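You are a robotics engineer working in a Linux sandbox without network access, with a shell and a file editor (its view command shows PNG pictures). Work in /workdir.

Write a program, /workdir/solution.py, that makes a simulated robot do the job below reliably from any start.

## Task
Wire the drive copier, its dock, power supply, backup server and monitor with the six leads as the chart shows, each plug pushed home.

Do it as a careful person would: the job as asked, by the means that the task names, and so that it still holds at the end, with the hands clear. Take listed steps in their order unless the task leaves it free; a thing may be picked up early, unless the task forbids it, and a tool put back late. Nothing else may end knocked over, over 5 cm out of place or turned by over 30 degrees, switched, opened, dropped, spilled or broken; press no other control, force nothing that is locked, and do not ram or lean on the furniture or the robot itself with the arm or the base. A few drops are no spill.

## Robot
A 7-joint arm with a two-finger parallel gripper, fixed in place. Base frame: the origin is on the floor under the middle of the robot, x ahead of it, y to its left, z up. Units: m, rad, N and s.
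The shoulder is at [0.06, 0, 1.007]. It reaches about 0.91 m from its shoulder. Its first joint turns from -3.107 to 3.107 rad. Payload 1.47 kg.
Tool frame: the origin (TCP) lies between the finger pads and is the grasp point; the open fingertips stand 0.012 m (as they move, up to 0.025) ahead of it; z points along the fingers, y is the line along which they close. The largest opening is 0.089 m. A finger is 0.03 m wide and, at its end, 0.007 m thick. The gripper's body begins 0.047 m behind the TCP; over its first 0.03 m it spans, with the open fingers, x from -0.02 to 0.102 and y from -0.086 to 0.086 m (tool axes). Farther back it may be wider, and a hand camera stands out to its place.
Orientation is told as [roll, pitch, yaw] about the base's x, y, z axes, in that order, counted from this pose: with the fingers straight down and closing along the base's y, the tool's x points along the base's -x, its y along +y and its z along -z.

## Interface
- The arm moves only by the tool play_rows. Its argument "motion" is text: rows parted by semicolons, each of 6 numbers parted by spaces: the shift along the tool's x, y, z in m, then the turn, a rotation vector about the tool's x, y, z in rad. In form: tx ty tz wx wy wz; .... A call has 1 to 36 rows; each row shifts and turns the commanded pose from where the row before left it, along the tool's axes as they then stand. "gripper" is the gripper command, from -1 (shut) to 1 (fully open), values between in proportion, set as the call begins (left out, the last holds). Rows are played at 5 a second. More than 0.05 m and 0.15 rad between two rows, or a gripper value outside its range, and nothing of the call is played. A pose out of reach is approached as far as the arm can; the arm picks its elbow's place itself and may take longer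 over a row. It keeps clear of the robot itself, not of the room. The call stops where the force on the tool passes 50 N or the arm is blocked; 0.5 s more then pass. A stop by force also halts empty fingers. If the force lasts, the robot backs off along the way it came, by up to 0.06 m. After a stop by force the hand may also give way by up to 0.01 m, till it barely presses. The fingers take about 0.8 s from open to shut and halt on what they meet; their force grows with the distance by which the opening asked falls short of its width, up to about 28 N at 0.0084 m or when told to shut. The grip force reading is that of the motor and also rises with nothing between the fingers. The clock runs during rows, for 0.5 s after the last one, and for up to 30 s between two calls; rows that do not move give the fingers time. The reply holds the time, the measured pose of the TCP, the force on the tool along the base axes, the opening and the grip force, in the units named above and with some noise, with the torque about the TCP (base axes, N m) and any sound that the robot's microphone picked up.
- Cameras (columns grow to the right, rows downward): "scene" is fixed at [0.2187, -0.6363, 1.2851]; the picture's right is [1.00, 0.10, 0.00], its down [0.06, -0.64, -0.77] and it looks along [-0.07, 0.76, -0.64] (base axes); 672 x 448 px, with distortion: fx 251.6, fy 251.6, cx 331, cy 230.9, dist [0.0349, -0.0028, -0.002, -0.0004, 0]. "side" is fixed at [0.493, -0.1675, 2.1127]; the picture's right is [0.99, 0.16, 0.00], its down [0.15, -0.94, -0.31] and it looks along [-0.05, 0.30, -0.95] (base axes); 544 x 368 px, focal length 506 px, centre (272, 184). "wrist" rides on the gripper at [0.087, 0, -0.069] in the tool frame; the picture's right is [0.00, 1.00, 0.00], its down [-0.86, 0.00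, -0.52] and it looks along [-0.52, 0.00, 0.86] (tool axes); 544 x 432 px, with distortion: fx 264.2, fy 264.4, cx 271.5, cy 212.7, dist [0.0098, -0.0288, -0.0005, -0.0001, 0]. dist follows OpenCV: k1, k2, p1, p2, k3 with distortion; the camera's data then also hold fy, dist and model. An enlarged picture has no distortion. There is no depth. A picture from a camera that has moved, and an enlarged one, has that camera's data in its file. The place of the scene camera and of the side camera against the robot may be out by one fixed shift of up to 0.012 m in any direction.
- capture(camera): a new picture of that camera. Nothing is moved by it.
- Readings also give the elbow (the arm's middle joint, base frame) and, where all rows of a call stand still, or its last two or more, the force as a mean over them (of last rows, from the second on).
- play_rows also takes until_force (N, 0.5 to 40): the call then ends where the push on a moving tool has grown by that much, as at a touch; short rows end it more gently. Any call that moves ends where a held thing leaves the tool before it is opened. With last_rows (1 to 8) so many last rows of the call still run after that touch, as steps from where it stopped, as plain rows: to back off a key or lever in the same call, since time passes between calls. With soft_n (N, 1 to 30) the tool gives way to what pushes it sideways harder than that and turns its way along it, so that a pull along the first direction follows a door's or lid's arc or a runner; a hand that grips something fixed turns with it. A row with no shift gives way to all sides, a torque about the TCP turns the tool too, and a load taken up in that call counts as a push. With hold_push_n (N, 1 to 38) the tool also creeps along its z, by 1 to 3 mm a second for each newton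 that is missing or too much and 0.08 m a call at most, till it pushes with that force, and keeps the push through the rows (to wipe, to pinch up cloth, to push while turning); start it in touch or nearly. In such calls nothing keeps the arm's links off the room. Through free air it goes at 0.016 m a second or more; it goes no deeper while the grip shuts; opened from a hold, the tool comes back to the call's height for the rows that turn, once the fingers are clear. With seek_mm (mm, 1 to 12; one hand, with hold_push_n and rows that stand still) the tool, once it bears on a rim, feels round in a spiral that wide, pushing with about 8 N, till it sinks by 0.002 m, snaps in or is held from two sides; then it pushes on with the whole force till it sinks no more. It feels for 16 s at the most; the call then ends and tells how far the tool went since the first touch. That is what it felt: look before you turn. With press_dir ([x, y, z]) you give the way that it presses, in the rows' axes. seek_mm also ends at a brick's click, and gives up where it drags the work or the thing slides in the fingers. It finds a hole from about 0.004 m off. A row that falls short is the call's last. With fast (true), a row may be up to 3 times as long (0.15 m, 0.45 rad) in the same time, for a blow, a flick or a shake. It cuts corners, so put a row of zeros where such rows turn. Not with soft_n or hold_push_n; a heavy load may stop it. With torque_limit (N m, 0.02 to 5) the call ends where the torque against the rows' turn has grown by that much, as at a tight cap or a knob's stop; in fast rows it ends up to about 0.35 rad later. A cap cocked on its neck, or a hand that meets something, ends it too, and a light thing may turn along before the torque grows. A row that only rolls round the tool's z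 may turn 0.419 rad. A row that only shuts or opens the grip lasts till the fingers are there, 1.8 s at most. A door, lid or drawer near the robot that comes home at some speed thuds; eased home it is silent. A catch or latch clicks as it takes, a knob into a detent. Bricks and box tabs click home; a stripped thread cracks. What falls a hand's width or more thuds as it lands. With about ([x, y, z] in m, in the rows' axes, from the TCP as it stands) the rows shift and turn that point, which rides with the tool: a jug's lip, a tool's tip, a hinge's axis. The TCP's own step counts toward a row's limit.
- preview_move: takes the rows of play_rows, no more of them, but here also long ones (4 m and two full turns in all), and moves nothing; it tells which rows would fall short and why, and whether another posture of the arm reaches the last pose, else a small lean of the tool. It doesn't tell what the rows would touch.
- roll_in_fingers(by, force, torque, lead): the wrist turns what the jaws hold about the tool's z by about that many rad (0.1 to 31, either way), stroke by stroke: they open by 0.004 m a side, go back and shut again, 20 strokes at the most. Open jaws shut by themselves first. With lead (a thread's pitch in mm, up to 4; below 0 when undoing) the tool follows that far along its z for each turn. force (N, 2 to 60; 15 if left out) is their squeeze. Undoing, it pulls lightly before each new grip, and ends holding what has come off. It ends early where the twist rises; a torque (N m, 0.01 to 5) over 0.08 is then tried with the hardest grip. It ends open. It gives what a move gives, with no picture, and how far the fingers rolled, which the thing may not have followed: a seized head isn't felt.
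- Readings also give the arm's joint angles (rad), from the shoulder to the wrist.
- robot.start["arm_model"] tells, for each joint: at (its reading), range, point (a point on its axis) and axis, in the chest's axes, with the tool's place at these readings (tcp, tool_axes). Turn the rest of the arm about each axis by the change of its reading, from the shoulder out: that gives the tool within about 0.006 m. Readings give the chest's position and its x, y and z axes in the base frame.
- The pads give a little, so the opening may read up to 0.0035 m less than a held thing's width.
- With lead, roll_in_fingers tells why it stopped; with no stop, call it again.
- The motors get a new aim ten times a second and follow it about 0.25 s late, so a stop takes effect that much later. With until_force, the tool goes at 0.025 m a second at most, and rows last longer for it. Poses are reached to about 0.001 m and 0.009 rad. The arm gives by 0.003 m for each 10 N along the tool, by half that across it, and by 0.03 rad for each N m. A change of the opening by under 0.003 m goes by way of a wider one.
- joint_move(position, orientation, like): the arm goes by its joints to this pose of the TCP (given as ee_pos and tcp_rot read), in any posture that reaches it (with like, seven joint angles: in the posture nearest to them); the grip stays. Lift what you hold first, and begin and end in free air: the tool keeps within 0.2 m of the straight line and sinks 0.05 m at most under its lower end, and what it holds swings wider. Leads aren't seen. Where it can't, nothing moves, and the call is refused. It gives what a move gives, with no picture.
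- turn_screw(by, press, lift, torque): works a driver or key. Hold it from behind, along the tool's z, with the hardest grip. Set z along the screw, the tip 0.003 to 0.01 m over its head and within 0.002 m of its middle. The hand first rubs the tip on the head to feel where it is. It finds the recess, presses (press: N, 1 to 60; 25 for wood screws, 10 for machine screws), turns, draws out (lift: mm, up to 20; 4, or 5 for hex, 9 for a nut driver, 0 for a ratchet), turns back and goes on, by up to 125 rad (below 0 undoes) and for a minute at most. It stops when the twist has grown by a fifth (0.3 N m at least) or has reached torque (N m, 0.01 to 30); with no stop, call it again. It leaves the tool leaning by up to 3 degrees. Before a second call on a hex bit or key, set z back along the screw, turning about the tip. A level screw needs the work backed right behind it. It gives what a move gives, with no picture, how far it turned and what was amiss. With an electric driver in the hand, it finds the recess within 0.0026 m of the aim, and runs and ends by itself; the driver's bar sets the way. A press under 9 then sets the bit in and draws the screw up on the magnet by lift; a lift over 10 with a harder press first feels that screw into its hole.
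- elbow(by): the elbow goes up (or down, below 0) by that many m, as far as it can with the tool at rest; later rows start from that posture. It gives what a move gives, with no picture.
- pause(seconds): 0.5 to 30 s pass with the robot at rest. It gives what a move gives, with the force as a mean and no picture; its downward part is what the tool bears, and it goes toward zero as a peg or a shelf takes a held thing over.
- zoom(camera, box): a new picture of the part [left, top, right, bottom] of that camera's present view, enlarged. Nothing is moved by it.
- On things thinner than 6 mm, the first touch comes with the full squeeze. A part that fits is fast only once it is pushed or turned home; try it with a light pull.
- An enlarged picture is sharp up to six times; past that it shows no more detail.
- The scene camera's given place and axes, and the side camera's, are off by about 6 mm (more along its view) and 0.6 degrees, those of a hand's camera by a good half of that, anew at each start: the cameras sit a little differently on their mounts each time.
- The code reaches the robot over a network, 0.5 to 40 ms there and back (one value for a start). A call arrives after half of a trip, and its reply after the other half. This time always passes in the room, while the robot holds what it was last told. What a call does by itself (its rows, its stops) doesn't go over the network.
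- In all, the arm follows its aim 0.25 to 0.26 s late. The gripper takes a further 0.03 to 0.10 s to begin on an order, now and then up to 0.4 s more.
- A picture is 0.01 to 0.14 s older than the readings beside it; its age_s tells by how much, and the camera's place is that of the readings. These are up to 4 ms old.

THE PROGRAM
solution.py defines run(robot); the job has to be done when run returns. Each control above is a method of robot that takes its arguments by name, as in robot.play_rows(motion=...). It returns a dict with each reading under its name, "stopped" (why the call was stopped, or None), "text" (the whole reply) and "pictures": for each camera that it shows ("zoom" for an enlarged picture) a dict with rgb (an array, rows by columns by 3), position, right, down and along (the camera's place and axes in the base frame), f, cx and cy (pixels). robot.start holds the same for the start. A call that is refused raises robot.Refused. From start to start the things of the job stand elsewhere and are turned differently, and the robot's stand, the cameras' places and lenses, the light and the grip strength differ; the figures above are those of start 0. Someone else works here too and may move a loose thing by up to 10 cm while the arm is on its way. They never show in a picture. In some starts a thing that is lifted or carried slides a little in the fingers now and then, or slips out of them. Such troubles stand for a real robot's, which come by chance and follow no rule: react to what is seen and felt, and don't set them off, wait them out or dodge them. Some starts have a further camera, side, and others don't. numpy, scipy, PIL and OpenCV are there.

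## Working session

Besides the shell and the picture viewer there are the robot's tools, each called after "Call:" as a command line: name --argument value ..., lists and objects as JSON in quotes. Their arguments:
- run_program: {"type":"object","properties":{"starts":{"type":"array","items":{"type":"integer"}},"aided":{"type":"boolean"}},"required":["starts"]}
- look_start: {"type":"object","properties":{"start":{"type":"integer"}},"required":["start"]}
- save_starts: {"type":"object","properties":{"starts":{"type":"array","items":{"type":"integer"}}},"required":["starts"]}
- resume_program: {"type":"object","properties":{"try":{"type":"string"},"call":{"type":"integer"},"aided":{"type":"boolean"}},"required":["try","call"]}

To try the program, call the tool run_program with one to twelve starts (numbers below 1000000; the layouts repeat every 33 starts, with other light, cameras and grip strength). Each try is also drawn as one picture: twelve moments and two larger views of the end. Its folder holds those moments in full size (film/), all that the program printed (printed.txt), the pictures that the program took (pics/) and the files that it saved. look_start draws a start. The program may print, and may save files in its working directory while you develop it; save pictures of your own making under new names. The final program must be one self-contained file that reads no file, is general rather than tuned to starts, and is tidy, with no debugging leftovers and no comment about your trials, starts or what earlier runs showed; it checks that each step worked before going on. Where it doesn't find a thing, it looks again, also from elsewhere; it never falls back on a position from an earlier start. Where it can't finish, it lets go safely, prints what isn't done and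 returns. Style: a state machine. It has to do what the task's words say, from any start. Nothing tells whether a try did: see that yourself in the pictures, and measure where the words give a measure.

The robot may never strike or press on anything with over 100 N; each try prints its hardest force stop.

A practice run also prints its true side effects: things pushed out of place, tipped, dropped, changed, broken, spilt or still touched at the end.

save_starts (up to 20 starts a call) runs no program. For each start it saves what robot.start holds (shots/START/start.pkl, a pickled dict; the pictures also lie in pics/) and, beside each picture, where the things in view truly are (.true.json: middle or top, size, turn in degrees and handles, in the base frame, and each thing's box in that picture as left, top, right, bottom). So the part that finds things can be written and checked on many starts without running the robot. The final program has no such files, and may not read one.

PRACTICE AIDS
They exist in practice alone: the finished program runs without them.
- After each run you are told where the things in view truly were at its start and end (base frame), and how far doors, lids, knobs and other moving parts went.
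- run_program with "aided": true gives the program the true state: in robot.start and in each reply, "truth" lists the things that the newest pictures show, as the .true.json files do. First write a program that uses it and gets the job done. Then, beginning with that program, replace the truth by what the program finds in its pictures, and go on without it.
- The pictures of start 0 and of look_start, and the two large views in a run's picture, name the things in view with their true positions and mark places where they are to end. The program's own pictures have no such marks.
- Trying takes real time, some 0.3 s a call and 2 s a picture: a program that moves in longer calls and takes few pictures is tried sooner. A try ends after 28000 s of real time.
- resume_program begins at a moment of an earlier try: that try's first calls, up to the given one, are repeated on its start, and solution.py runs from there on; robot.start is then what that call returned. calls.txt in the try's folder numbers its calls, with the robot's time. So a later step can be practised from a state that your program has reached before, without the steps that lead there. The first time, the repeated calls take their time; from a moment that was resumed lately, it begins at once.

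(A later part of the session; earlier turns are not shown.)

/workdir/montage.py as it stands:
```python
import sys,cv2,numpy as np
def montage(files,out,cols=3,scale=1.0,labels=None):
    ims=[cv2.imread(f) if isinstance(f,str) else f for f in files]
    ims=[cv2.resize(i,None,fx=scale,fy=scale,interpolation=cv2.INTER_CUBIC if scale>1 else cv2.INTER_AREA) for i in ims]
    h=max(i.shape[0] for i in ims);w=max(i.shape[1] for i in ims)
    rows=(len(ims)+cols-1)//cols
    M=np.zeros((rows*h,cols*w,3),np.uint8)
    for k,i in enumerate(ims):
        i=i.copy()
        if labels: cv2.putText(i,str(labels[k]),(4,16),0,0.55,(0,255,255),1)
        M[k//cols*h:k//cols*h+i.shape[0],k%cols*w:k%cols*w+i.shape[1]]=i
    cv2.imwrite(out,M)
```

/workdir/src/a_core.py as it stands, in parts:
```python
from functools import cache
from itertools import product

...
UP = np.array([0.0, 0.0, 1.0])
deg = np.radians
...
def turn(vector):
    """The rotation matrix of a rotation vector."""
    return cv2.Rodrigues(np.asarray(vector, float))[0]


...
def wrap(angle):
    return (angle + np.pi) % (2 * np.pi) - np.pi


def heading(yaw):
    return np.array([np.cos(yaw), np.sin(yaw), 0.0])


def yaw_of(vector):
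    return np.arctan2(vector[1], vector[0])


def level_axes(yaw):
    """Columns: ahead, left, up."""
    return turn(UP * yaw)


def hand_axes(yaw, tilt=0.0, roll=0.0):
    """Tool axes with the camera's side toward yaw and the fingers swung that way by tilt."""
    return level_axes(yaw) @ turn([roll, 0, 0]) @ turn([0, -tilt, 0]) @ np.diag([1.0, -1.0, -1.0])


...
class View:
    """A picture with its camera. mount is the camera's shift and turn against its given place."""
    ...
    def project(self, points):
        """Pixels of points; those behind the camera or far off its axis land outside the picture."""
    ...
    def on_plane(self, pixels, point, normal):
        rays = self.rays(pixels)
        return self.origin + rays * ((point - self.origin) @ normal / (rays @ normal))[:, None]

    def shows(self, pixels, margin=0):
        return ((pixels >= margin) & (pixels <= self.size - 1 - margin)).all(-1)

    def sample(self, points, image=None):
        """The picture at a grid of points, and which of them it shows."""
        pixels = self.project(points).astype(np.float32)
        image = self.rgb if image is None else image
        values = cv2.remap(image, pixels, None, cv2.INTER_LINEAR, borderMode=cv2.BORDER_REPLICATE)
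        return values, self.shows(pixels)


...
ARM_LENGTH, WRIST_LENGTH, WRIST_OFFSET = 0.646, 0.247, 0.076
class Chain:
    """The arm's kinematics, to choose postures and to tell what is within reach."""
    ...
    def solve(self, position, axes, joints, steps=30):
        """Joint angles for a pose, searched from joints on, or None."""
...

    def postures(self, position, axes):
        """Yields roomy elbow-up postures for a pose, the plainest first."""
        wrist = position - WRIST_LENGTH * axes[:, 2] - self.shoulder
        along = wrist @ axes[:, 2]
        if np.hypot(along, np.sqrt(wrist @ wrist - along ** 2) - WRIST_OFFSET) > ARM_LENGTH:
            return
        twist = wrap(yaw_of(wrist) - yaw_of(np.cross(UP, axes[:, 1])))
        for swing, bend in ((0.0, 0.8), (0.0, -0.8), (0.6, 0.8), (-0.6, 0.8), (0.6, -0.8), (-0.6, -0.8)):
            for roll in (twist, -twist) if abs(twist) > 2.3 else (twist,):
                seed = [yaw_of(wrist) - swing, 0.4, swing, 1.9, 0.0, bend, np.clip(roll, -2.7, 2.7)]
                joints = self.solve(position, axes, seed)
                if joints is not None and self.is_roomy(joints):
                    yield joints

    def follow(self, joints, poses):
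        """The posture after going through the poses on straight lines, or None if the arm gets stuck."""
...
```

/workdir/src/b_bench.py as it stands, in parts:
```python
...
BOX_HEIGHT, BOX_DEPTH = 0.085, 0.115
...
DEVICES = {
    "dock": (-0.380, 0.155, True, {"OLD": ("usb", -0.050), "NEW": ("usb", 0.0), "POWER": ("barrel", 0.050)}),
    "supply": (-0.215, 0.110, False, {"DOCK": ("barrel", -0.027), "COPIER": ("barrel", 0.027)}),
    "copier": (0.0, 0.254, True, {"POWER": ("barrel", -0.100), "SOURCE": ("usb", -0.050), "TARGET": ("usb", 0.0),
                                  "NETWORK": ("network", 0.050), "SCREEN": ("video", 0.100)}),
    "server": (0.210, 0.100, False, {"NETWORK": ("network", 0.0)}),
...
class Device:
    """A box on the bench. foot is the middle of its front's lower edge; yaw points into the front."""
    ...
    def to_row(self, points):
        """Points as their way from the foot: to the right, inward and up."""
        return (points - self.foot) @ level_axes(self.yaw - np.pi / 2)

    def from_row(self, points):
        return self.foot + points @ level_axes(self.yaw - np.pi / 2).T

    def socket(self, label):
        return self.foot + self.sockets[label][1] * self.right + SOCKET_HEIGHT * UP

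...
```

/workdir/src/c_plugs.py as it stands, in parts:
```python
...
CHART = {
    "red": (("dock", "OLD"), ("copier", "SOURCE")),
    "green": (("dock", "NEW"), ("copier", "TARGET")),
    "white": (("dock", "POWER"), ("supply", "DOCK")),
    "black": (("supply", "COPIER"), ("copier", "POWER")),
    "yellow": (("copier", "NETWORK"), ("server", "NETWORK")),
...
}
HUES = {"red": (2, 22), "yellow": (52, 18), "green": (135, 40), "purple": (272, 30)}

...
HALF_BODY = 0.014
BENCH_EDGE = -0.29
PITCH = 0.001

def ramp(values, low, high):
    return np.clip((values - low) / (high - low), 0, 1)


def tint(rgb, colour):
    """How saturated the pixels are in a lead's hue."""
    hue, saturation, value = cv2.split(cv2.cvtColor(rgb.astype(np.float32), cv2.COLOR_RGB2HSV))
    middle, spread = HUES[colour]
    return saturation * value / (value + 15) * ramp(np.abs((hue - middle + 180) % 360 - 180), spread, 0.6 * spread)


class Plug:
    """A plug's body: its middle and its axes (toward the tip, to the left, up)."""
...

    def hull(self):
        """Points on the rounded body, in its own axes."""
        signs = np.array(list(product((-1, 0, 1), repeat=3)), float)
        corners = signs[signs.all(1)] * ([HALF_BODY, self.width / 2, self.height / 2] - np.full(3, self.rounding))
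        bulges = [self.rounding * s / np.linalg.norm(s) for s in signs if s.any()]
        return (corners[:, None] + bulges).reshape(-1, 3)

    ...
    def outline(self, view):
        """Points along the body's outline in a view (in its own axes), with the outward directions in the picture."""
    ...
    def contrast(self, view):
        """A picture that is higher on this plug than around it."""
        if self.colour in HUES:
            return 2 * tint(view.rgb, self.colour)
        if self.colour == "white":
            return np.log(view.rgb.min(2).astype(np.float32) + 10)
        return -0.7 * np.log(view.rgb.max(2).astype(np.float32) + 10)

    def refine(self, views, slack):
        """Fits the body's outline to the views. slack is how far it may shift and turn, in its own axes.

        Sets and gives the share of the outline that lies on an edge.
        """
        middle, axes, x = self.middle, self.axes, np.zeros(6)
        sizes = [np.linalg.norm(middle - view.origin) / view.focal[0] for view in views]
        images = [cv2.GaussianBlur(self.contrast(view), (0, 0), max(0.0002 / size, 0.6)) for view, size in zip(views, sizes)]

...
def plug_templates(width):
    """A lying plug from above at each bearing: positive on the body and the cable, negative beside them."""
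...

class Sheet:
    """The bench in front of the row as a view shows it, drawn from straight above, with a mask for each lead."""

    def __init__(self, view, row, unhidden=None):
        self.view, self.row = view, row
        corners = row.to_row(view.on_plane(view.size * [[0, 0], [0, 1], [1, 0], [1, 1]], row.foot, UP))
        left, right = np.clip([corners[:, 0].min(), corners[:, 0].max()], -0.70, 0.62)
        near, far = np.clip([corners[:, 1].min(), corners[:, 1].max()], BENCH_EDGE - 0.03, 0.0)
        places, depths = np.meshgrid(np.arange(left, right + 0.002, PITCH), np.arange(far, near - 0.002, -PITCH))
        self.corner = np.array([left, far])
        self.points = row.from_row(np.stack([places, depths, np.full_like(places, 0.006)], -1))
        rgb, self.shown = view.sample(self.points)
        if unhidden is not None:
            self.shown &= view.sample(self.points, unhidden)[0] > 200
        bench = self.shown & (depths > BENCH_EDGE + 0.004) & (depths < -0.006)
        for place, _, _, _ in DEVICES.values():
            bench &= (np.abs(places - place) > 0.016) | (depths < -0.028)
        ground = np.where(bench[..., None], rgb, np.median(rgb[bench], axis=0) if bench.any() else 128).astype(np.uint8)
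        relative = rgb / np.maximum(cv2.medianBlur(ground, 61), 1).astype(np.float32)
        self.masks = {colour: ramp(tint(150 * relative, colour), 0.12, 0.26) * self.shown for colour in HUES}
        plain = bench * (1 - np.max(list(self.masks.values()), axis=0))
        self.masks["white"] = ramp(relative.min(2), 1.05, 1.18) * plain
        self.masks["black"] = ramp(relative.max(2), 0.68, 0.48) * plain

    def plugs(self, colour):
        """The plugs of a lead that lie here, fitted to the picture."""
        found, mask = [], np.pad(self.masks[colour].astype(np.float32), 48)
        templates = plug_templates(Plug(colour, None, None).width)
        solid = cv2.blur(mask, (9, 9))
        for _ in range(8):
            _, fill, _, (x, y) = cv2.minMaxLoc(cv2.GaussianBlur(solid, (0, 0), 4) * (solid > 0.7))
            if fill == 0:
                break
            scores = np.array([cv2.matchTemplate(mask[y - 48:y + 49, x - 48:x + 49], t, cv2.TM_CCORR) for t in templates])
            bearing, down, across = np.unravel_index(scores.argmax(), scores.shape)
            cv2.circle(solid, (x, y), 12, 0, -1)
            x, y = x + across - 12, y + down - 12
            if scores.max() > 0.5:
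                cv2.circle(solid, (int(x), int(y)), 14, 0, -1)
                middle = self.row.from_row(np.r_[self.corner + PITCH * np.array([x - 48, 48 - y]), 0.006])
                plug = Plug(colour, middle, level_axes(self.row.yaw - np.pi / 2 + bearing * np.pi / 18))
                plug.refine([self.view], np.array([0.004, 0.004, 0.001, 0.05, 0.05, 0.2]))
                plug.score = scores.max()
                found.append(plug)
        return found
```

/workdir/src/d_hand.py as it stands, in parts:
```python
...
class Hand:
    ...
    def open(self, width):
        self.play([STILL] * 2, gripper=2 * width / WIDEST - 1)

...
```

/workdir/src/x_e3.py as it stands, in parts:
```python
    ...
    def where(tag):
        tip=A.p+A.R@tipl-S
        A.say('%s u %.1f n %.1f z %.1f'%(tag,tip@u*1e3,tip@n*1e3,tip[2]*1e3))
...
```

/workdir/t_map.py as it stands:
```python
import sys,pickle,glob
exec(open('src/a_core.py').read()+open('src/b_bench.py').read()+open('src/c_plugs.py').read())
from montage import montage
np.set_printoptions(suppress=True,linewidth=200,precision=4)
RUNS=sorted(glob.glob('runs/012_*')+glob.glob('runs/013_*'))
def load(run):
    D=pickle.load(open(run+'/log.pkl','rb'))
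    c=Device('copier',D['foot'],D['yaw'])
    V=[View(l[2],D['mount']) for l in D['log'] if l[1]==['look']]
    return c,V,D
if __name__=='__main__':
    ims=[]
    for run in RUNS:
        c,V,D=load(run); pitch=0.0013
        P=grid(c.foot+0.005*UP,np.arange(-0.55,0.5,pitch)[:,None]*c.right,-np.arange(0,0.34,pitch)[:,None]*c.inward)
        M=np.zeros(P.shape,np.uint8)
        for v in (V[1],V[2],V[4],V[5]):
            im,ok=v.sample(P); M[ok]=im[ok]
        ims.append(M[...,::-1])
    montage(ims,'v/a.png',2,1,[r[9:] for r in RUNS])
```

```bash
cd /workdir && export OMP_NUM_THREADS=1 OPENBLAS_NUM_THREADS=1 && python3 - <<'E'
s=open('src/c_plugs.py').read()
a=s.index('    def refine(self'); b=s.index('@cache')
s=s[:a]+'''    def edges(self, view, image, reach):
        """The outline's points that have an edge within reach: point, outward direction, the edge's pixel."""
        size = view.pixel_size(self.middle)
        points, normals = self.outline(view)
        pixels = view.project(self.middle + points @ self.axes.T)
        parts = np.linspace(-1, 1, 61)
        probes = pixels[:, None] + parts[:, None] * (reach / size + 1) * normals[:, None]
        inner, outer = (cv2.remap(image, (probes + side * max(0.0003 / size, 1.0) * normals[:, None]).astype(np.float32),
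                                  None, cv2.INTER_LINEAR, borderMode=cv2.BORDER_REPLICATE) for side in (-1, 1))
        best = np.arange(len(points)), ((inner - outer) * (1 - 0.3 * np.abs(parts))).argmax(1)
        sharp = ((inner - outer)[best] > 0.08) & view.shows(pixels, 2)
        return points[sharp], normals[sharp], probes[best][sharp]

    def refine(self, views, slack):
        """Fits the body's outline to the views. slack is how far it may shift and turn, in its own axes.

        Sets and gives the share of the outline that lies on an edge.
        """
        middle, axes, x = self.middle, self.axes, np.zeros(7)
        sizes = [view.pixel_size(middle) for view in views]
        images = [cv2.GaussianBlur(self.contrast(view), (0, 0), max(0.0002 / size, 0.6)) for view, size in zip(views, sizes)]

        def misses(x):
            self.middle, self.axes = middle + axes @ (x[:3] * slack[:3]), axes @ turn(x[3:6] * slack[3:])
            return np.concatenate([(((view.project(self.middle + points @ self.axes.T) - pixels) * normals).sum(1) + x[6]) * size
                                   for view, size, (points, normals, pixels) in zip(views, sizes, edges)])

        for reach in (0.004, 0.003, 0.002, 0.001, 0.001):
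            edges = [self.edges(view, image, reach) for view, image in zip(views, images)]
            noise = 0.2 * (reach + max(sizes))
            slopes = np.array([misses(x + 0.01 * unit) - misses(x) for unit in np.eye(7)]).T / 0.01
            for _ in range(4):
                errors = misses(x)
                weighted = slopes.T * 0.3 / (noise ** 2 + errors ** 2)
                x = x - np.linalg.solve(weighted @ slopes + np.eye(7), weighted @ errors + x)
            errors = misses(x)
        self.fit = np.sum(np.abs(errors) < 0.0004 + 0.3 * max(sizes)) / (80 * len(views))
        return self.fit


'''+s[b:]
s=s.replace('''BENCH_EDGE = -0.29
''','''BENCH_EDGE, BENCH_ENDS = -0.29, (-0.595, 0.565)
''').replace("-0.70, 0.62)","*BENCH_ENDS)")
a=s.index('    def plugs(self')
s=s[:a]+'''    def plugs(self, colour):
        """The plugs of a lead that seem to lie here, fitted to the picture."""
        found, mask = [], np.pad(self.masks[colour].astype(np.float32), 48)
        templates = plug_templates(Plug(colour, None, None).width)
        solid = cv2.blur(mask, (9, 9))
        solid = cv2.GaussianBlur(solid, (0, 0), 4) * (solid > 0.7)
        for _ in range(8):
            _, fill, _, (x, y) = cv2.minMaxLoc(solid)
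            if fill == 0:
                break
            scores = np.array([cv2.matchTemplate(mask[y - 48:y + 49, x - 48:x + 49], t, cv2.TM_CCORR) for t in templates])
            bearing, down, across = np.unravel_index(scores.argmax(), scores.shape)
            cv2.circle(solid, (x, y), 13, 0, -1)
            if scores.max() > 0.5:
                middle = self.row.from_row(np.r_[self.corner + PITCH * np.array([x + across - 60, 60 - y - down]), 0.006])
                plug = Plug(colour, middle, level_axes(self.row.yaw - np.pi / 2 + bearing * np.pi / 18))
                plug.refine([self.view], np.array([0.004, 0.004, 0.0005, 0.02, 0.02, 0.2]))
                plug.fit *= scores.max()
                found.append(plug)
        return found


def distinct(plugs):
    """The plugs that fit well, the best first, without repeats."""
    kept = []
    for plug in sorted(plugs, key=lambda plug: -plug.fit):
        if plug.fit > 0.4 and all(np.linalg.norm(plug.middle - other.middle) > 0.012 + 0.01 * (plug.fit < 0.6) for other in kept):
            kept.append(plug)
    return kept
'''
open('src/c_plugs.py','w').write(s)
s=open('src/a_core.py').read()
s=s.replace('''    def shows(self''','''    def pixel_size(self, point):
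        return (point - self.origin) @ self.axes[:, 2] / self.focal[0]

    def shows(self''')
open('src/a_core.py','w').write(s)
E
cat > t_find.py <<'E'
from t_map import *
import json,time
def truth(run):
    s=int(run.split('start')[1])%33; T={}
    for f in glob.glob(f'shots/{s}/pics/*.true.json'):
        for t in json.load(open(f))['things']:
            if 'plug' in t['name']: T[tuple(t['centre'])]=t
    return list(T.values())
if __name__=='__main__':
  for run in RUNS:
    c,V,D=load(run); T=truth(run); t0=time.time(); rows=[]
    S=[Sheet(V[i],c) for i in (1,2,4,5)]; txt=''
    for col in CHART:
        P=distinct([p for sh in S for p in sh.plugs(col)]); txt+=' '+col[0]+':'
        for p in P:
            tt=[t for t in T if t['name'].startswith(col)]; txt+=' %.2f'%p.fit
            if tt:
                t=min(tt,key=lambda t:np.linalg.norm(t['centre']-p.middle))
                e=(np.array(t['centre'])-p.middle)@p.axes*1e3; e=np.r_[e,(np.degrees(p.yaw)-90-t['yaw']+180)%360-180]
                if np.abs(e[:3]).max()>3.5 or abs(e[3])>5: txt+=str(e.round().astype(int))
    print(run[9:],round(time.time()-t0,1),txt)
E
python3 t_find.py
```

```text
start1 2.5  r: 0.97 0.97 g: 0.93 0.93 w: 0.84 0.84 b: 0.71 0.66 y: 0.91 0.90 p: 0.96 0.93
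start3 2.5  r: 0.94 0.92 g: 0.91 0.91 w: 0.84 0.81 b: 0.72 0.63 y: 0.96 0.92 p: 0.91 0.86
start33 2.7  r: 0.99 0.99 g: 0.93 0.91 w: 0.83 0.74 b: 0.86 0.85 y: 0.92 0.88 p: 0.95 0.93
start35 2.6  r: 0.93 0.88 g: 0.90 0.89 w: 0.83 0.80 b: 0.87 0.73 y: 1.00 0.99 p: 0.94 0.94
start38 2.6  r: 0.97 0.92 g: 0.93 0.92 w: 0.85 0.84 b: 0.86 0.84 y: 0.97 0.97 p: 0.93 0.90
start39 2.7  r: 0.96 0.95 g: 0.87 0.87 w: 0.81 0.80 b: 0.58 0.55 y: 0.79 0.52 p: 0.95 0.94
start40 3.1  r: 1.00 1.00 g: 0.95 0.94 w: 0.82 0.81 b: 0.83 0.82 y: 1.00 0.97 p: 0.96 0.96
start41 2.7  r: 0.95 0.94 g: 0.91 0.91 w: 0.82 0.79 b: 0.88 0.84 y: 0.99 0.97 p: 0.97 0.97
start42 2.7  r: 0.94 0.61 g: 0.94 0.93 w: 0.86 0.84 b: 0.84 0.66 y: 0.93 0.91 p: 0.96 0.94
start43 2.7  r: 0.92 0.91 g: 0.98 0.94 w: 0.81 0.80 b: 0.89 0.89 y: 0.97 0.96 p: 0.95 0.94
start44 2.7  r: 0.94 0.93 g: 0.94 0.93 w: 0.87 0.83 b: 0.86 0.85 y: 0.98 0.94 p: 0.96 0.89
start45 2.5  r: 0.94 0.94 g: 0.90 0.89 w: 0.80 0.79 b: 0.90 0.89 y: 0.94 0.94 p: 0.96 0.93
```

```bash
cd /workdir && export OMP_NUM_THREADS=1 OPENBLAS_NUM_THREADS=1 && cat > t_o.py <<'E'
from t_map import *
COL={'red':(0,0,255),'green':(0,200,0),'white':(255,255,255),'black':(255,200,0),'yellow':(0,255,255),'purple':(255,0,200)}
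ims=[]
for run,i in (('runs/013_start39',1),('runs/013_start39',5),('runs/013_start42',4),('runs/013_start42',5),('runs/012_start3',1),('runs/013_start43',1)):
    c,V,D=load(run); sh=Sheet(V[i],c)
    rgb=V[i].sample(sh.points)[0][...,::-1]
    M=sum(sh.masks[k][...,None]*np.array(COL[k]) for k in COL).clip(0,255).astype(np.uint8)
    ims.append(np.hstack([rgb,M]))
montage(ims,'v/a.png',2,1)
E
python3 t_o.py
```

```text
(no output)
```

View /workdir/v/a.png

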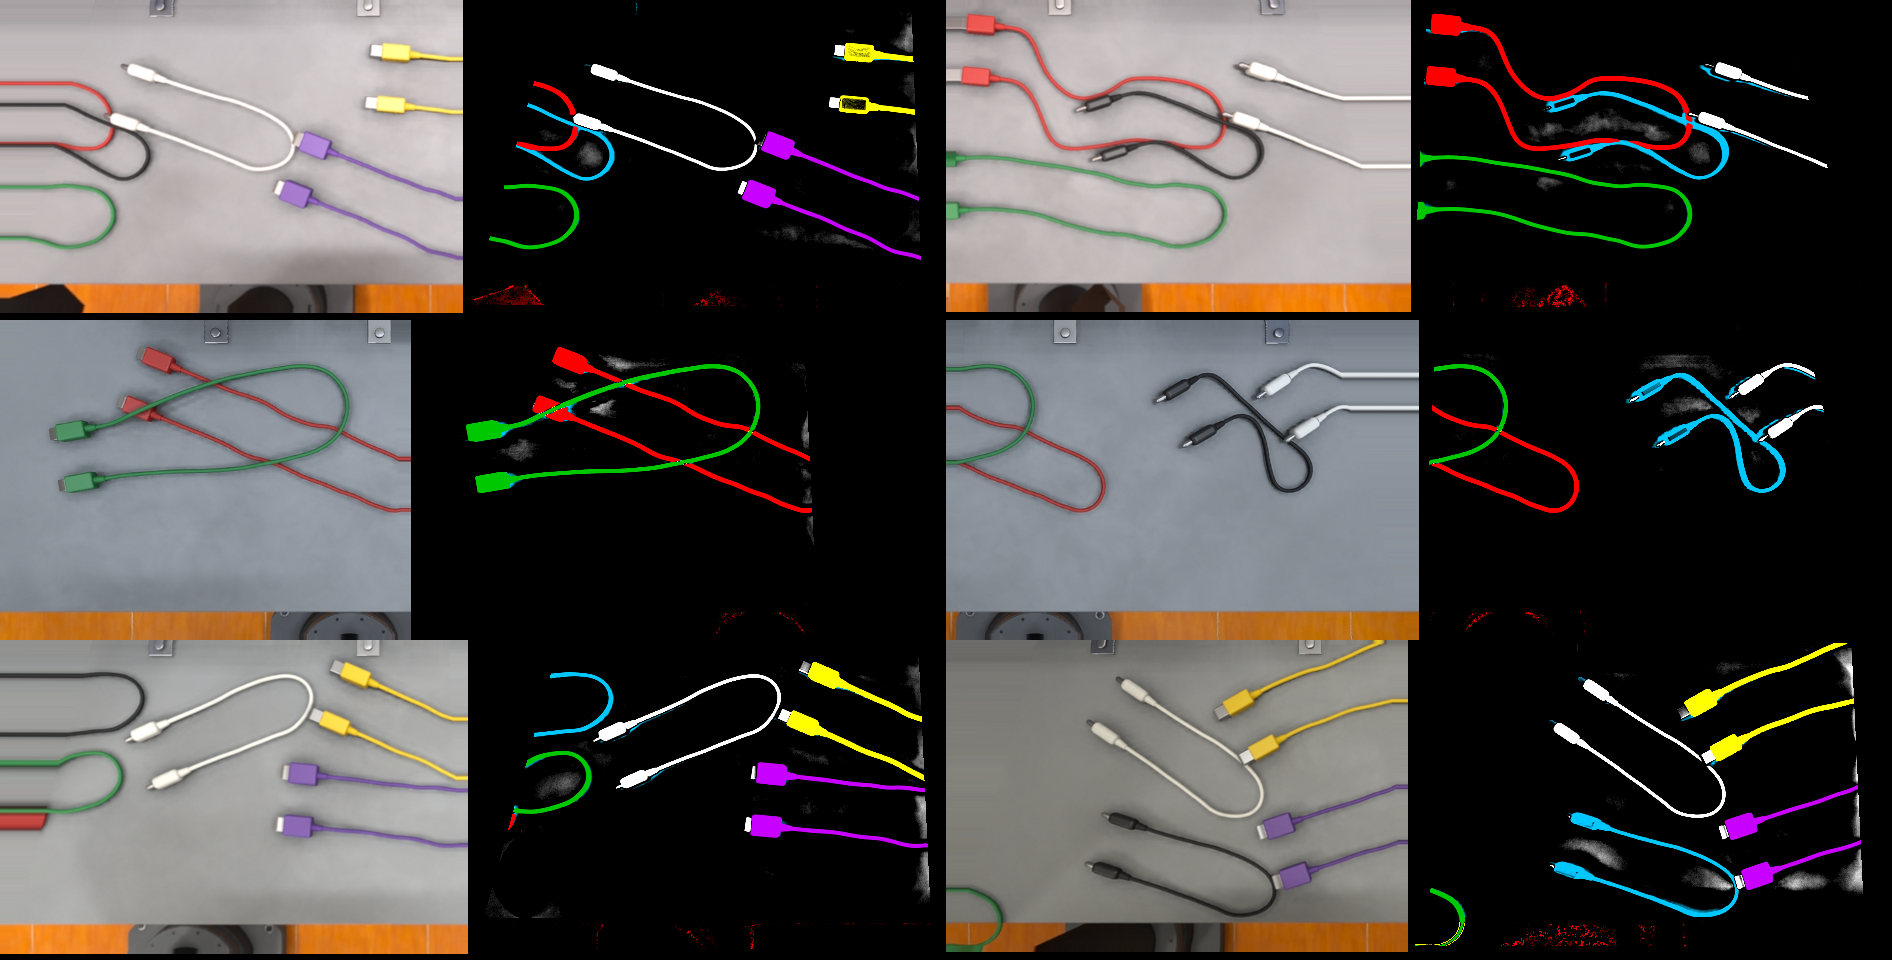

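```bash
cd /workdir && export OMP_NUM_THREADS=1 OPENBLAS_NUM_THREADS=1 && python3 - <<'E'
s=open('src/c_plugs.py').read()
s=s.replace('"yellow": (52, 18)','"yellow": (60, 30)').replace('"green": (135, 40)','"green": (138, 42)')
a=s.index('class Sheet:'); b=s.index('    def plugs(self')
s=s[:a]+'''class Sheet:
    """The bench in front of the row as a view shows it, drawn from straight above, with a mask for each lead."""

    def __init__(self, view, row):
        self.view, self.row = view, row
        corners = row.to_row(view.on_plane(view.size * [[0, 0], [0, 1], [1, 0], [1, 1]], row.foot, UP))
        left, right = np.clip([corners[:, 0].min(), corners[:, 0].max()], *BENCH_ENDS)
        near, far = np.clip([corners[:, 1].min(), corners[:, 1].max()], BENCH_EDGE - 0.03, 0.0)
        places, depths = np.meshgrid(np.arange(left, right + 0.002, PITCH), np.arange(far, near - 0.002, -PITCH))
        self.corner = np.array([left, far])
        rgb, self.shown = view.sample(row.from_row(np.stack([places, depths, np.full_like(places, 0.006)], -1)))
        bench = self.shown & (depths > BENCH_EDGE + 0.004) & (depths < -0.006)
        for place, _, _, _ in DEVICES.values():
            bench &= (np.abs(places - place) > 0.016) | (depths < -0.028)
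        weight = bench[..., None] * np.ones(3, np.float32)
        around = (cv2.blur(rgb * weight, (91, 91)) + 0.128) / (cv2.blur(weight, (91, 91)) + 0.001)
        ground = cv2.medianBlur(np.where(weight > 0, rgb, around).astype(np.uint8), 61)
        relative = rgb / np.maximum(ground, 1).astype(np.float32)
        self.masks = {colour: ramp(tint(150 * relative, colour), 0.12, 0.26) * self.shown for colour in HUES}
        plain = bench * (1 - np.max(list(self.masks.values()), axis=0))
        self.masks["white"] = ramp(relative.min(2), 1.07, 1.18) * plain
        self.masks["black"] = cv2.morphologyEx(ramp(relative.max(2), 0.68, 0.48) * plain, cv2.MORPH_OPEN, np.ones((3, 3)))

    def read(self, points, colours):
        """How surely one of these leads lies under each point, and which of the points the sheet shows."""
        cells = np.round((self.row.to_row(points)[..., :2] - self.corner) * [1, -1] / PITCH).astype(int)
        inside = np.clip(cells, 0, np.array(self.shown.shape[::-1]) - 1)
        index = inside[..., 1], inside[..., 0]
        return np.max([self.masks[colour][index] for colour in colours], axis=0), self.shown[index] & (cells == inside).all(-1)

'''+s[b:]
s=s.replace('''        found, mask = [], np.pad(self.masks[colour].astype(np.float32), 48)
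''','''        found, mask = [], np.pad(self.masks[colour].astype(np.float32), 48)
        mask = (mask + 3 * cv2.morphologyEx(mask, cv2.MORPH_CLOSE, np.ones((6, 6)))) / 4
''').replace("np.ones((6, 6))","np.ones((7, 7))")
s+='''

def cover(sheets, points, colours):
    """How surely one of these leads lies under each point, by the first of the sheets that shows it."""
    values = np.zeros(points.shape[:-1])
    for sheet in reversed(sheets):
        read, shown = sheet.read(points, colours)
        values[shown] = read[shown]
    return values
'''
open('src/c_plugs.py','w').write(s)
E
python3 t_find.py
cat > t_o.py <<'E'
from t_map import *
D=pickle.load(open('runs/012_start1/log.pkl','rb')); c=Device('copier',D['foot'],D['yaw'])
V=[View(l[2],D['mount']) for l in D['log']]
S=pickle.load(open('shots/1/start.pkl','rb'))
ims=[]
def box(v,im,b):
    P=np.array(list(product(*b))); px=v.project(c.from_row(P))
    for i in range(8):
        for j in range(i):
            if (P[i]!=P[j]).sum()==1: cv2.line(im,tuple(px[i].astype(int).tolist()),tuple(px[j].astype(int).tolist()),(0,0,255),1)
for v in [V[0],V[11],V[14]]+[View(p) for p in S['pictures'].values()]:
    im=v.rgb[...,::-1].copy()
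    box(v,im,((0.255,0.475),(0.045,0.12),(0,0.26))); box(v,im,((-0.46,-0.30),(0.025,0.1),(0,0.128)))
    ims.append(im)
montage(ims,'v/a.png',3,1)
E
python3 t_o.py
```

```text
start1 2.8  r: 0.97 0.97 g: 0.94 0.93 w: 0.84 0.84 b: 0.74 0.70 y: 0.91 0.89 p: 0.96 0.93
start3 2.3  r: 0.94 0.92 g: 0.91 0.91 w: 0.83 0.81 b: 0.81 0.79 y: 0.96 0.92 p: 0.93 0.86
start33 2.5  r: 0.99 0.99 g: 0.91 0.90 w: 0.83 0.75 b: 0.88 0.88 y: 0.94 0.89 p: 0.95 0.93
start35 2.5  r: 0.93 0.88 g: 0.90 0.89 w: 0.83 0.80 b: 0.88 0.80 y: 1.00 0.99 p: 0.94 0.94
start38 2.3  r: 0.97 0.92 g: 0.93 0.93 w: 0.85 0.85 b: 0.89 0.86 y: 0.97 0.97 p: 0.93 0.90
start39 3.0  r: 0.96 0.95 g: 0.88 0.87 w: 0.81 0.80 b: 0.72 0.62 y: 0.89 0.86 p: 0.95 0.94
start40 3.2  r: 1.00 1.00 g: 0.94 0.94 w: 0.83 0.83 b: 0.86 0.83 y: 1.00 0.97 p: 0.96 0.96
start41 2.9  r: 0.95 0.94 g: 0.91 0.91 w: 0.84 0.79 b: 0.90 0.83 y: 0.99 0.97 p: 0.97 0.97
start42 2.8  r: 0.94 0.72 g: 0.94 0.93 w: 0.86 0.84 b: 0.85 0.74 0.43[ 28  48   0 -73] y: 0.93 0.93 p: 0.96 0.94
start43 2.5  r: 0.92 0.91 g: 0.98 0.93 w: 0.81 0.80 b: 0.90 0.90 y: 0.97 0.96 p: 0.95 0.94
start44 2.7  r: 0.94 0.93 g: 0.94 0.94 w: 0.87 0.83 b: 0.89 0.89 y: 0.98 0.94 p: 0.96 0.93
start45 2.6  r: 0.94 0.94 g: 0.89 0.89 w: 0.80 0.79 b: 0.90 0.90 y: 0.94 0.93 p: 0.96 0.92
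```

View /workdir/v/a.png

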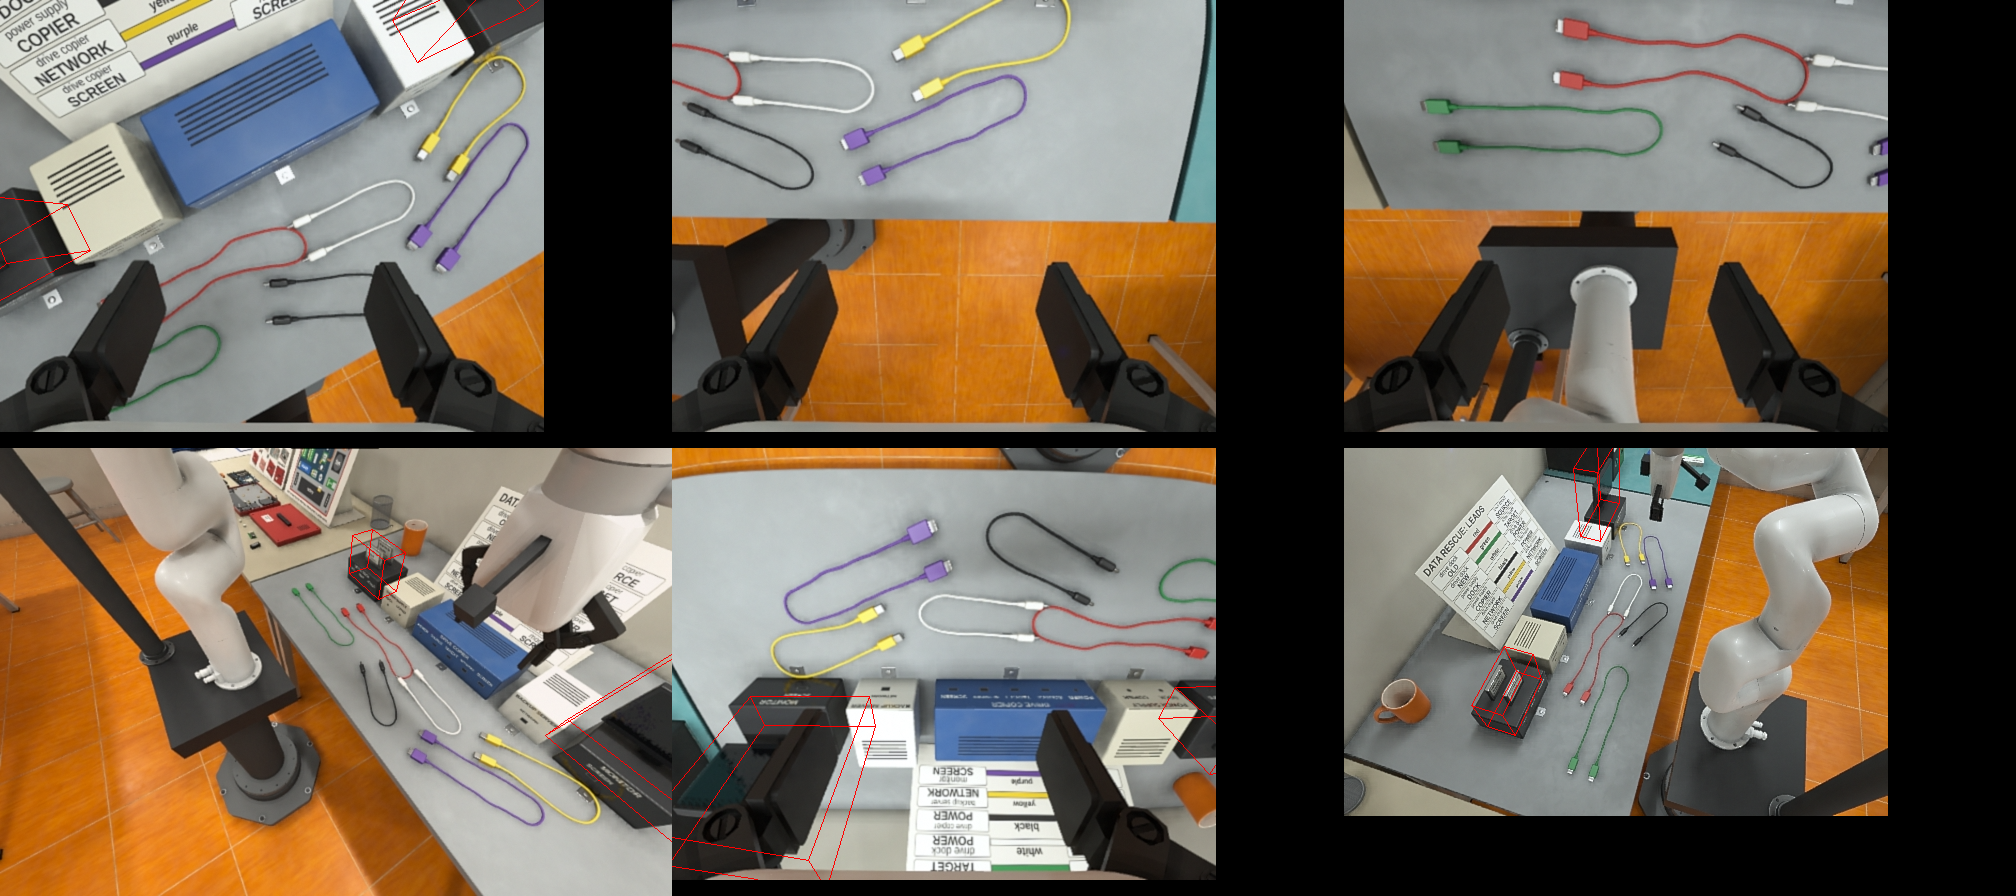

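```bash
cd /workdir && cat > src/f_plan.py <<'E'


# ---------------------------------------------------------------- grasps and ways

PAD_END = np.array([0.0, 0.0, 0.0245])
CARRY_HEIGHT, CARRY_DEPTH = 0.060, -0.090
HOVER = 0.06


@cache
def hand_points(opening):
    """Points on the hand's surface in the tool's axes: pads, fingers, links, knuckles, body, wrist, camera."""
    half = opening / 2
    parts = ((-0.015, 0.015, half + 0.007, -0.010, 0.0245), (-0.011, 0.011, half + 0.0145, -0.014, 0.014),
             (-0.011, 0.011, half + 0.019, -0.028, -0.014), (-0.018, 0.018, 0.053 + 0.45 * opening, -0.050, -0.035),
             (-0.022, 0.032, 0.053, -0.080, -0.047), (-0.040, 0.045, 0.053, -0.160, -0.080),
             (-0.042, 0.042, 0.042, -0.300, -0.160), (0.070, 0.104, 0.016, -0.100, -0.052))
    points = []
    for back, front, side, top, end in parts:
        low, high = np.array([back, -side, top]), np.array([front, side, end])
        spacing = 0.013 if top > -0.1 else 0.03
        box = np.array(list(product(*(np.linspace(a, b, int((b - a) / spacing) + 2) for a, b in zip(low, high)))))
        points.append(box[(np.isclose(box, low) | np.isclose(box, high)).any(1)])
    return np.concatenate(points)


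class Room:
    """What the hand keeps clear of, as boxes in the row's frame."""

    def __init__(self, row, seated_places):
        boxes = [(-0.46, 0.025, 0, -0.30, 0.12, 0.128), (0.26, 0.05, 0, 0.47, 0.15, 0.28), (-0.7, 0.13, 0, 0.7, 0.4, 0.4)]
        for place, width, _, _ in DEVICES.values():
            boxes += [(place - width / 2, 0, 0, place + width / 2, BOX_DEPTH, BOX_HEIGHT),
                      (place - 0.012, -0.022, 0, place + 0.012, 0, 0.005)]
        boxes += [(place - 0.009, -0.045, 0.028, place + 0.009, 0, 0.040) for place in seated_places]
        self.row, self.low, self.high = row, np.array(boxes)[:, :3], np.array(boxes)[:, 3:]

    def clearance(self, position, axes, opening):
        """The hand's distance from the nearest box, up to 0.03."""
        points = self.row.to_row(position + hand_points(round(opening, 3)) @ axes.T)
        near = ((self.low < points.max(0) + 0.03) & (self.high > points.min(0) - 0.03)).all(1)
        outside = np.maximum(np.maximum(self.low[near] - points[:, None], points[:, None] - self.high[near]), 0)
        return np.sqrt(np.min(np.sum(outside ** 2, -1), initial=0.03 ** 2))

    def aloft(self, point):
        """The place over a point at which a plug is carried."""
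        place, depth, _ = self.row.to_row(point)
        return self.row.from_row(np.array([place, min(depth, CARRY_DEPTH), CARRY_HEIGHT]))


def between_pads(plug, position, axes):
    """A plug in the tool's axes, as the closing fingers will leave it: centred and square to the pads."""
    ahead = axes.T @ plug.axes[:, 0] * [1, 0, 1]
    ahead /= np.linalg.norm(ahead)
    left = np.array([0.0, np.sign(axes[:, 1] @ plug.axes[:, 1]), 0.0])
    return plug.at(axes.T @ (plug.middle - position) * [1, 0, 1], np.array([ahead, left, np.cross(ahead, left)]).T)


def pose_holding(held, middle, axes):
    """The tool's pose that puts the held plug at a pose."""
    tool = axes @ held.axes.T
    return middle - tool @ held.middle, tool


class Grasp:
    """A way to take a lying plug by its sides. A direct one leaves the plug's nose free for a socket."""

    def __init__(self, plug, bench_height, tilt, roll, flipped, shift, play):
        self.plug, self.tilt, self.opening = plug, tilt, plug.width + play
        self.direct = tilt > deg(25) and roll == 0 and not flipped and shift <= 0
        yaw = plug.yaw + np.pi * flipped
        self.axes = hand_axes(yaw, tilt, roll)
        ahead = 0.011 - 0.015 * np.cos(tilt) if tilt > deg(25) else 0.0
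        self.position = plug.middle + (ahead + shift) * heading(yaw) - self.axes @ PAD_END
        points = hand_points(round(self.opening, 3))
        floor = max(bench_height + 0.002, plug.middle[2] - plug.height / 2 + 0.001)
        rise = floor - self.position[2] - (points @ self.axes[2]).min()
        self.position += rise / np.cos(roll) * (level_axes(yaw) @ [0, -np.sin(roll), np.cos(roll)])
        self.headroom = self.position[2] + (points[points[:, 2] < -0.03] @ self.axes[2]).min() - bench_height
        self.held = between_pads(plug, self.position, self.axes)
        self.cost = (0.02 * abs(np.degrees(tilt) - 45) + 0.1 * abs(np.degrees(roll)) + 0.3 * flipped + 100 * abs(shift)
                     + 100 * (0.010 - play) + 2.0 * (not self.direct))

    def clutter(self, sheets, bench_height):
        """How surely a cable or another plug lies where the pads come down and close, from 0 to 1."""
        sides = np.arange(self.plug.width / 2 + 0.0015, self.opening / 2 + 0.008, 0.0015)
        local = np.array(list(product(np.linspace(-0.016, 0.016, 17), np.r_[sides, -sides], (0.0245, 0.019, 0.012))))
        points = self.position + local @ self.axes.T
        own = cover(sheets, points, [self.plug.colour]) * (np.abs(local[:, 1]) > self.plug.width / 2 + 0.005)
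        others = cover(sheets, points, [colour for colour in CHART if colour != self.plug.colour])
        weights = np.interp(points[:, 2] - bench_height, (0.005, 0.008, 0.016, 0.030), (1, 0.35, 0.2, 0))
        return np.sort(np.maximum(own, others) * weights)[-10:].mean()


def grasps(plug, room, sheets, failed=()):
    """The grasps for which the hand has room, the best first."""
    bench_height, found = room.row.foot[2], []
    near_row = room.row.to_row(plug.middle)[1] > -0.10
    for flipped, tilt, roll, play in product((False, True), deg([45, 38, 30, 53, 60, 15, 0, -15]),
                                             deg([0, 8, -8, 16, -16, 24, -24] if near_row else [0]), (0.010, 0.006)):
        if roll != 0 and (tilt > deg(45) or tilt == deg(38)):
            continue
        for shift in (0.0, -0.004, 0.005):
            grasp = Grasp(plug, bench_height, tilt, roll, flipped, shift, play)
            clearance = room.clearance(grasp.position, grasp.axes, grasp.opening)
            if clearance < 0.0025 or grasp.headroom < 0.018:
                break
            grasp.cost += 150 * max(0.01 - clearance, 0) + 6 * grasp.clutter(sheets, bench_height)
            grasp.cost += sum(2 * np.exp(-np.linalg.norm(grasp.position - position) / 0.008) for position in failed)
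            found.append(grasp)
    return sorted(found, key=lambda grasp: grasp.cost)


def way_aloft(room, held, position, axes, middle, goal_axes):
    """The tool's poses that lift a held plug and bring it over a goal."""
    lifted = position + room.aloft(position + axes @ held.middle) - (position + axes @ held.middle)
    return [(position + 0.015 * UP, axes), (lifted, axes), pose_holding(held, room.aloft(middle), goal_axes)]


def posture_for(chain, grasp, poses):
    """A posture over a grasp from which the arm can take it and go through the poses, or None."""
    for joints in chain.postures(grasp.position + HOVER * UP, grasp.axes):
        if chain.follow(joints, [(grasp.position, grasp.axes)] + poses) is not None:
            return joints
    return None


def plan_insertion(chain, room, grasp, socket):
    """The posture over a grasp and the plug's axes at the socket, if this grasp can push the plug home."""
    middle = socket - HALF_BODY * room.row.inward
    toward_arm = np.sign(wrap(yaw_of(socket - chain.shoulder) - room.row.yaw))
    for skew in deg([0, 3, 6]):
        axes = level_axes(room.row.yaw + toward_arm * skew) @ turn([0, -deg(2 + skew / deg(2)), 0])
        home = pose_holding(grasp.held, middle, axes)
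        if chain.spare_reach(*home) > (0.012 if skew < deg(5) else 0.003) and room.clearance(*home, grasp.opening) > 0.001:
            joints = posture_for(chain, grasp, way_aloft(room, grasp.held, grasp.position, grasp.axes, middle, axes) + [home])
            return None if joints is None else (joints, axes)
    return None


def resting_places(plug, room, sheets, socket, chain):
    """Poses at which a plug could be laid down to be taken anew, the best first."""
    row, others = room.row, [colour for colour in CHART if colour != plug.colour]
    patch = np.array(list(product(np.arange(-0.028, 0.029, 0.002), np.arange(-0.022, 0.023, 0.002), [0])))
    weights = np.where(np.abs(patch[:, 0]) < 0.017, 1.0, 0.3 * (np.abs(patch[:, 1]) < 0.009))
    places = []
    for swing in deg([0, 30, 60, 90, -30, -60]):
        axes = level_axes(row.yaw + swing)
        middles = row.from_row(np.array(list(product(np.arange(-0.5, 0.35, 0.015), np.arange(-0.235, -0.10, 0.015),
                                                     [plug.height / 2]))))
        middles = middles[np.linalg.norm(middles - (plug.middle + socket) / 2, axis=1)
                          < np.linalg.norm(plug.middle - socket) / 2 + 0.15]
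        points = middles[:, None] + patch @ axes.T
        clutter = (np.maximum(cover(sheets, points, others), 0.3 * cover(sheets, points, [plug.colour])) * weights).sum(1)
        costs = (np.minimum(clutter / 10, 3 + clutter / 100) + 8 * np.linalg.norm(middles - plug.middle, axis=1)
                 + 5 * np.linalg.norm(middles - socket, axis=1) + 0.3 * abs(swing))
        places += [(cost, plug.at(middle, axes)) for cost, middle in zip(costs, middles)]
    roomy = (place for _, place in sorted(places, key=lambda place: place[0])
             if chain.spare_reach(place.middle, hand_axes(place.yaw, deg(53))) > 0.05)
    return list(islice(roomy, 150))


def plan_regrasp(chain, room, grasp, places, socket):
    """The posture over a grasp and a resting place from which the plug can go to its socket, or None."""
    reachable = (place for place in places if chain.spare_reach(*pose_holding(grasp.held, place.middle, place.axes)) > 0.01)
    refused = []
    for place in reachable:
        if any(place.yaw == other.yaw and np.linalg.norm(place.middle - other.middle) < 0.06 for other in refused):
            continue
        down = pose_holding(grasp.held, place.middle, place.axes)
        way = way_aloft(room, grasp.held, grasp.position, grasp.axes, place.middle, place.axes) + [down]
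        joints = posture_for(chain, grasp, way) if room.clearance(*down, grasp.opening) > 0.008 else None
        if joints is not None and any(plan_insertion(chain, room, Grasp(place, room.row.foot[2], tilt, 0, False, 0, 0.01), socket)
                                      for tilt in deg([45, 60])):
            return joints, place
        refused.append(place)
        if len(refused) > 6:
            break
    return None


class Plan:
    """A grasp, the posture over it, and where the plug goes: into its socket, or to a resting place."""

    def __init__(self, grasp, joints, socket_axes=None, place=None):
        self.grasp, self.joints, self.socket_axes, self.place = grasp, joints, socket_axes, place


def make_plan(chain, room, sheets, plug, socket, failed):
    """The best plan that the arm can carry out for a plug, or None."""
    places, hopeless = None, set()
    for grasp in grasps(plug, room, sheets, failed):
        kind = tuple(grasp.axes.round(2).flat)
        if kind in hopeless or chain.spare_reach(grasp.position, grasp.axes) < 0.005:
            continue
        if grasp.direct and (kind, "direct") not in hopeless:
            found = plan_insertion(chain, room, grasp, socket)
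            if found is not None:
                return Plan(grasp, found[0], socket_axes=found[1])
            hopeless.add((kind, "direct"))
        if not grasp.direct:
            places = resting_places(plug, room, sheets, socket, chain) if places is None else places
            found = plan_regrasp(chain, room, grasp, places, socket) if posture_for(chain, grasp, []) is not None else None
            if found is not None:
                return Plan(grasp, found[0], place=found[1])
            hopeless.add(kind)
    return None
E
python3 - <<'E'
s=open('/workdir/src/a_core.py').read()
s=s.replace("import product","import islice, product")
s=s.replace('''    def postures(self, position, axes):
        """Yields roomy elbow-up postures for a pose, the plainest first."""
        wrist = position - WRIST_LENGTH * axes[:, 2] - self.shoulder
        along = wrist @ axes[:, 2]
        if np.hypot(along, np.sqrt(wrist @ wrist - along ** 2) - WRIST_OFFSET) > ARM_LENGTH:
            return
''','''    def spare_reach(self, position, axes):
        """How much farther the arm could stretch at a pose."""
        wrist = position - WRIST_LENGTH * axes[:, 2] - self.shoulder
        along = wrist @ axes[:, 2]
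        return ARM_LENGTH - np.hypot(along, np.sqrt(wrist @ wrist - along ** 2) - WRIST_OFFSET)

    def postures(self, position, axes):
        """Yields roomy elbow-up postures for a pose, the plainest first."""
        if self.spare_reach(position, axes) < 0:
            return
        wrist = position - WRIST_LENGTH * axes[:, 2] - self.shoulder
''')
open('/workdir/src/a_core.py','w').write(s)
s=open('/workdir/src/c_plugs.py').read()
s=s.replace('''    def hull(self):''','''    def at(self, middle, axes):
        """The same plug at another pose."""
        moved = copy(self)
        moved.middle, moved.axes = middle, axes
        return moved

    def hull(self):''')
open('/workdir/src/c_plugs.py','w').write(s)
s=open('/workdir/src/a_core.py').read()
open('/workdir/src/a_core.py','w').write("from copy import copy\n"+s)
E
cat > t_plan.py <<'E'
from t_map import *
import time
exec(open('src/f_plan.py').read())
for run in RUNS[int(sys.argv[1])::2]:
    c,V,D=load(run); S=[Sheet(V[i],c) for i in (1,2,4,5)]
    st=pickle.load(open('shots/%d/start.pkl'%(int(run.split('start')[1])%33),'rb')); chain=Chain(st)
    room=Room(c,[]); txt=''; t0=time.time(); worst=0
    for col in CHART:
        P=sorted(distinct([p for sh in S for p in sh.plugs(col)])[:2],key=lambda p:c.to_row(p.middle)[1])
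        for p,(d,l) in zip(P,CHART[col]):
            sock=Device(d,c.foot+DEVICES[d][0]*c.right,c.yaw).socket(l); t1=time.time()
            pl=make_plan(chain,room,S,p,sock,[]); worst=max(worst,time.time()-t1)
            if pl is None: txt+=' %s:NONE(n=%.3f,%d)'%(col[0],c.to_row(p.middle)[1],len(grasps(p,room,S)))
            else:
                g=pl.grasp; roll=np.degrees(np.arcsin(g.axes[2,1]))
                txt+=' %s:%s%d%s%s/%.1f'%(col[0],'D' if pl.place is None else 'R',round(np.degrees(g.tilt)),'r%d'%round(abs(roll)) if abs(roll)>1 else '','f' if g.axes[:,1]@p.axes[:,1]>0 else '',g.cost)
    print(run[9:],'%.0f/%.0fs'%(time.time()-t0,worst),txt)
E
export OMP_NUM_THREADS=1 OPENBLAS_NUM_THREADS=1; python3 t_plan.py 0 > /tmp/a & python3 t_plan.py 1; wait; cat /tmp/a
```

```text
start3 8/1s  r:D45/0.0 r:D60/0.7 g:D53/2.5 g:D45/1.0 w:D45/0.0 w:D30/1.6 b:D45/1.0 b:R45f/3.1 y:R15/2.6 y:R30r24/5.3 p:D38/0.1 p:R45f/2.3
start35 7/1s  r:D45/0.0 r:D30/0.3 g:D38/1.3 g:D38/3.2 w:D30/1.2 w:R45f/2.3 b:D45/0.7 b:D45/0.7 y:R45f/2.3 y:R45r8f/3.2 p:D30/0.3 p:R45f/2.3
start39 5/1s  r:D45/0.0 r:R15r24/6.6 g:D45/0.0 g:D45/0.0 w:D60/4.7 w:D45/0.0 b:D45/5.9 b:D45/5.8 y:D45/0.0 y:D45/1.5 p:D45/0.0 p:D45/0.0
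start41 7/1s  r:D45/6.0 r:R45f/2.3 g:D45/0.0 g:D45/0.0 w:D45/0.3 w:R15r16/5.5 b:D53/1.5 b:D45/0.1 y:D30/0.3 y:R45r8f/3.1 p:D45/0.0 p:D45/0.0
start43 8/2s  r:D45/0.0 r:R45f/2.3 g:D30/1.1 g:D45/2.7 w:D45/0.0 w:D45/0.0 b:D45/0.0 b:D45/0.6 y:R45f/2.4 y:R45f/2.3 p:D30/0.6 p:R15/2.8
start45 10/1s  r:D45/0.0 r:R60f/3.2 g:D45/0.0 g:D45/0.0 w:D45/6.0 w:R45r16f/5.5 b:D45/0.1 b:D45/0.0 y:R45f/2.3 y:R15/3.3 p:R60f/2.6 p:R45f/2.4
start1 6/1s  r:D45/0.0 r:R45r8/3.3 g:D45/0.9 g:D45/0.0 w:D45/1.1 w:D45/1.0 b:D45/0.8 b:D45/1.4 y:R60f/6.1 y:R45f/2.3 p:D45/0.0 p:D38/0.1
start33 8/2s  r:D45/0.0 r:R45f/2.3 g:D45/0.0 g:D45/0.0 w:D45/1.3 w:R0r24/6.5 b:D45/0.4 b:D45/0.0 y:R45f/2.3 y:R45f/2.3 p:D45/0.1 p:D45/0.0
start38 5/1s  r:D45/1.9 r:D45/0.5 g:D45/0.2 g:D45/0.0 w:D45/0.0 w:D53/1.1 b:D45/0.0 b:D45/0.1 y:R45f/3.0 y:R30r16/4.5 p:D45/0.0 p:D38/0.1
start40 9/1s  r:D45/0.0 r:D45/0.0 g:D45/0.2 g:D45/0.7 w:R45r16f/4.9 w:R30r24f/11.3 b:R45f/3.6 b:D45/0.8 y:R45f/2.3 y:R45f/2.3 p:D38/0.1 p:D38/0.1
start42 10/1s  r:D60/3.1 r:R45r16/4.3 g:D45/0.0 g:D45/0.0 w:D30/0.7 w:R45f/2.3 b:D30/3.2 b:R45f/2.3 y:R30r16/5.4 y:R45r16/4.1 p:D45/0.0 p:D38/0.1
start44 9/2s  r:D45/6.0 r:R45r16/5.2 g:D45/0.0 g:D45/0.0 w:R30f/5.3 w:D45/0.0 b:D53/0.4 b:D45/0.0 y:D45/0.0 y:R30r16f/4.9 p:D53/0.5 p:D45/1.8
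```

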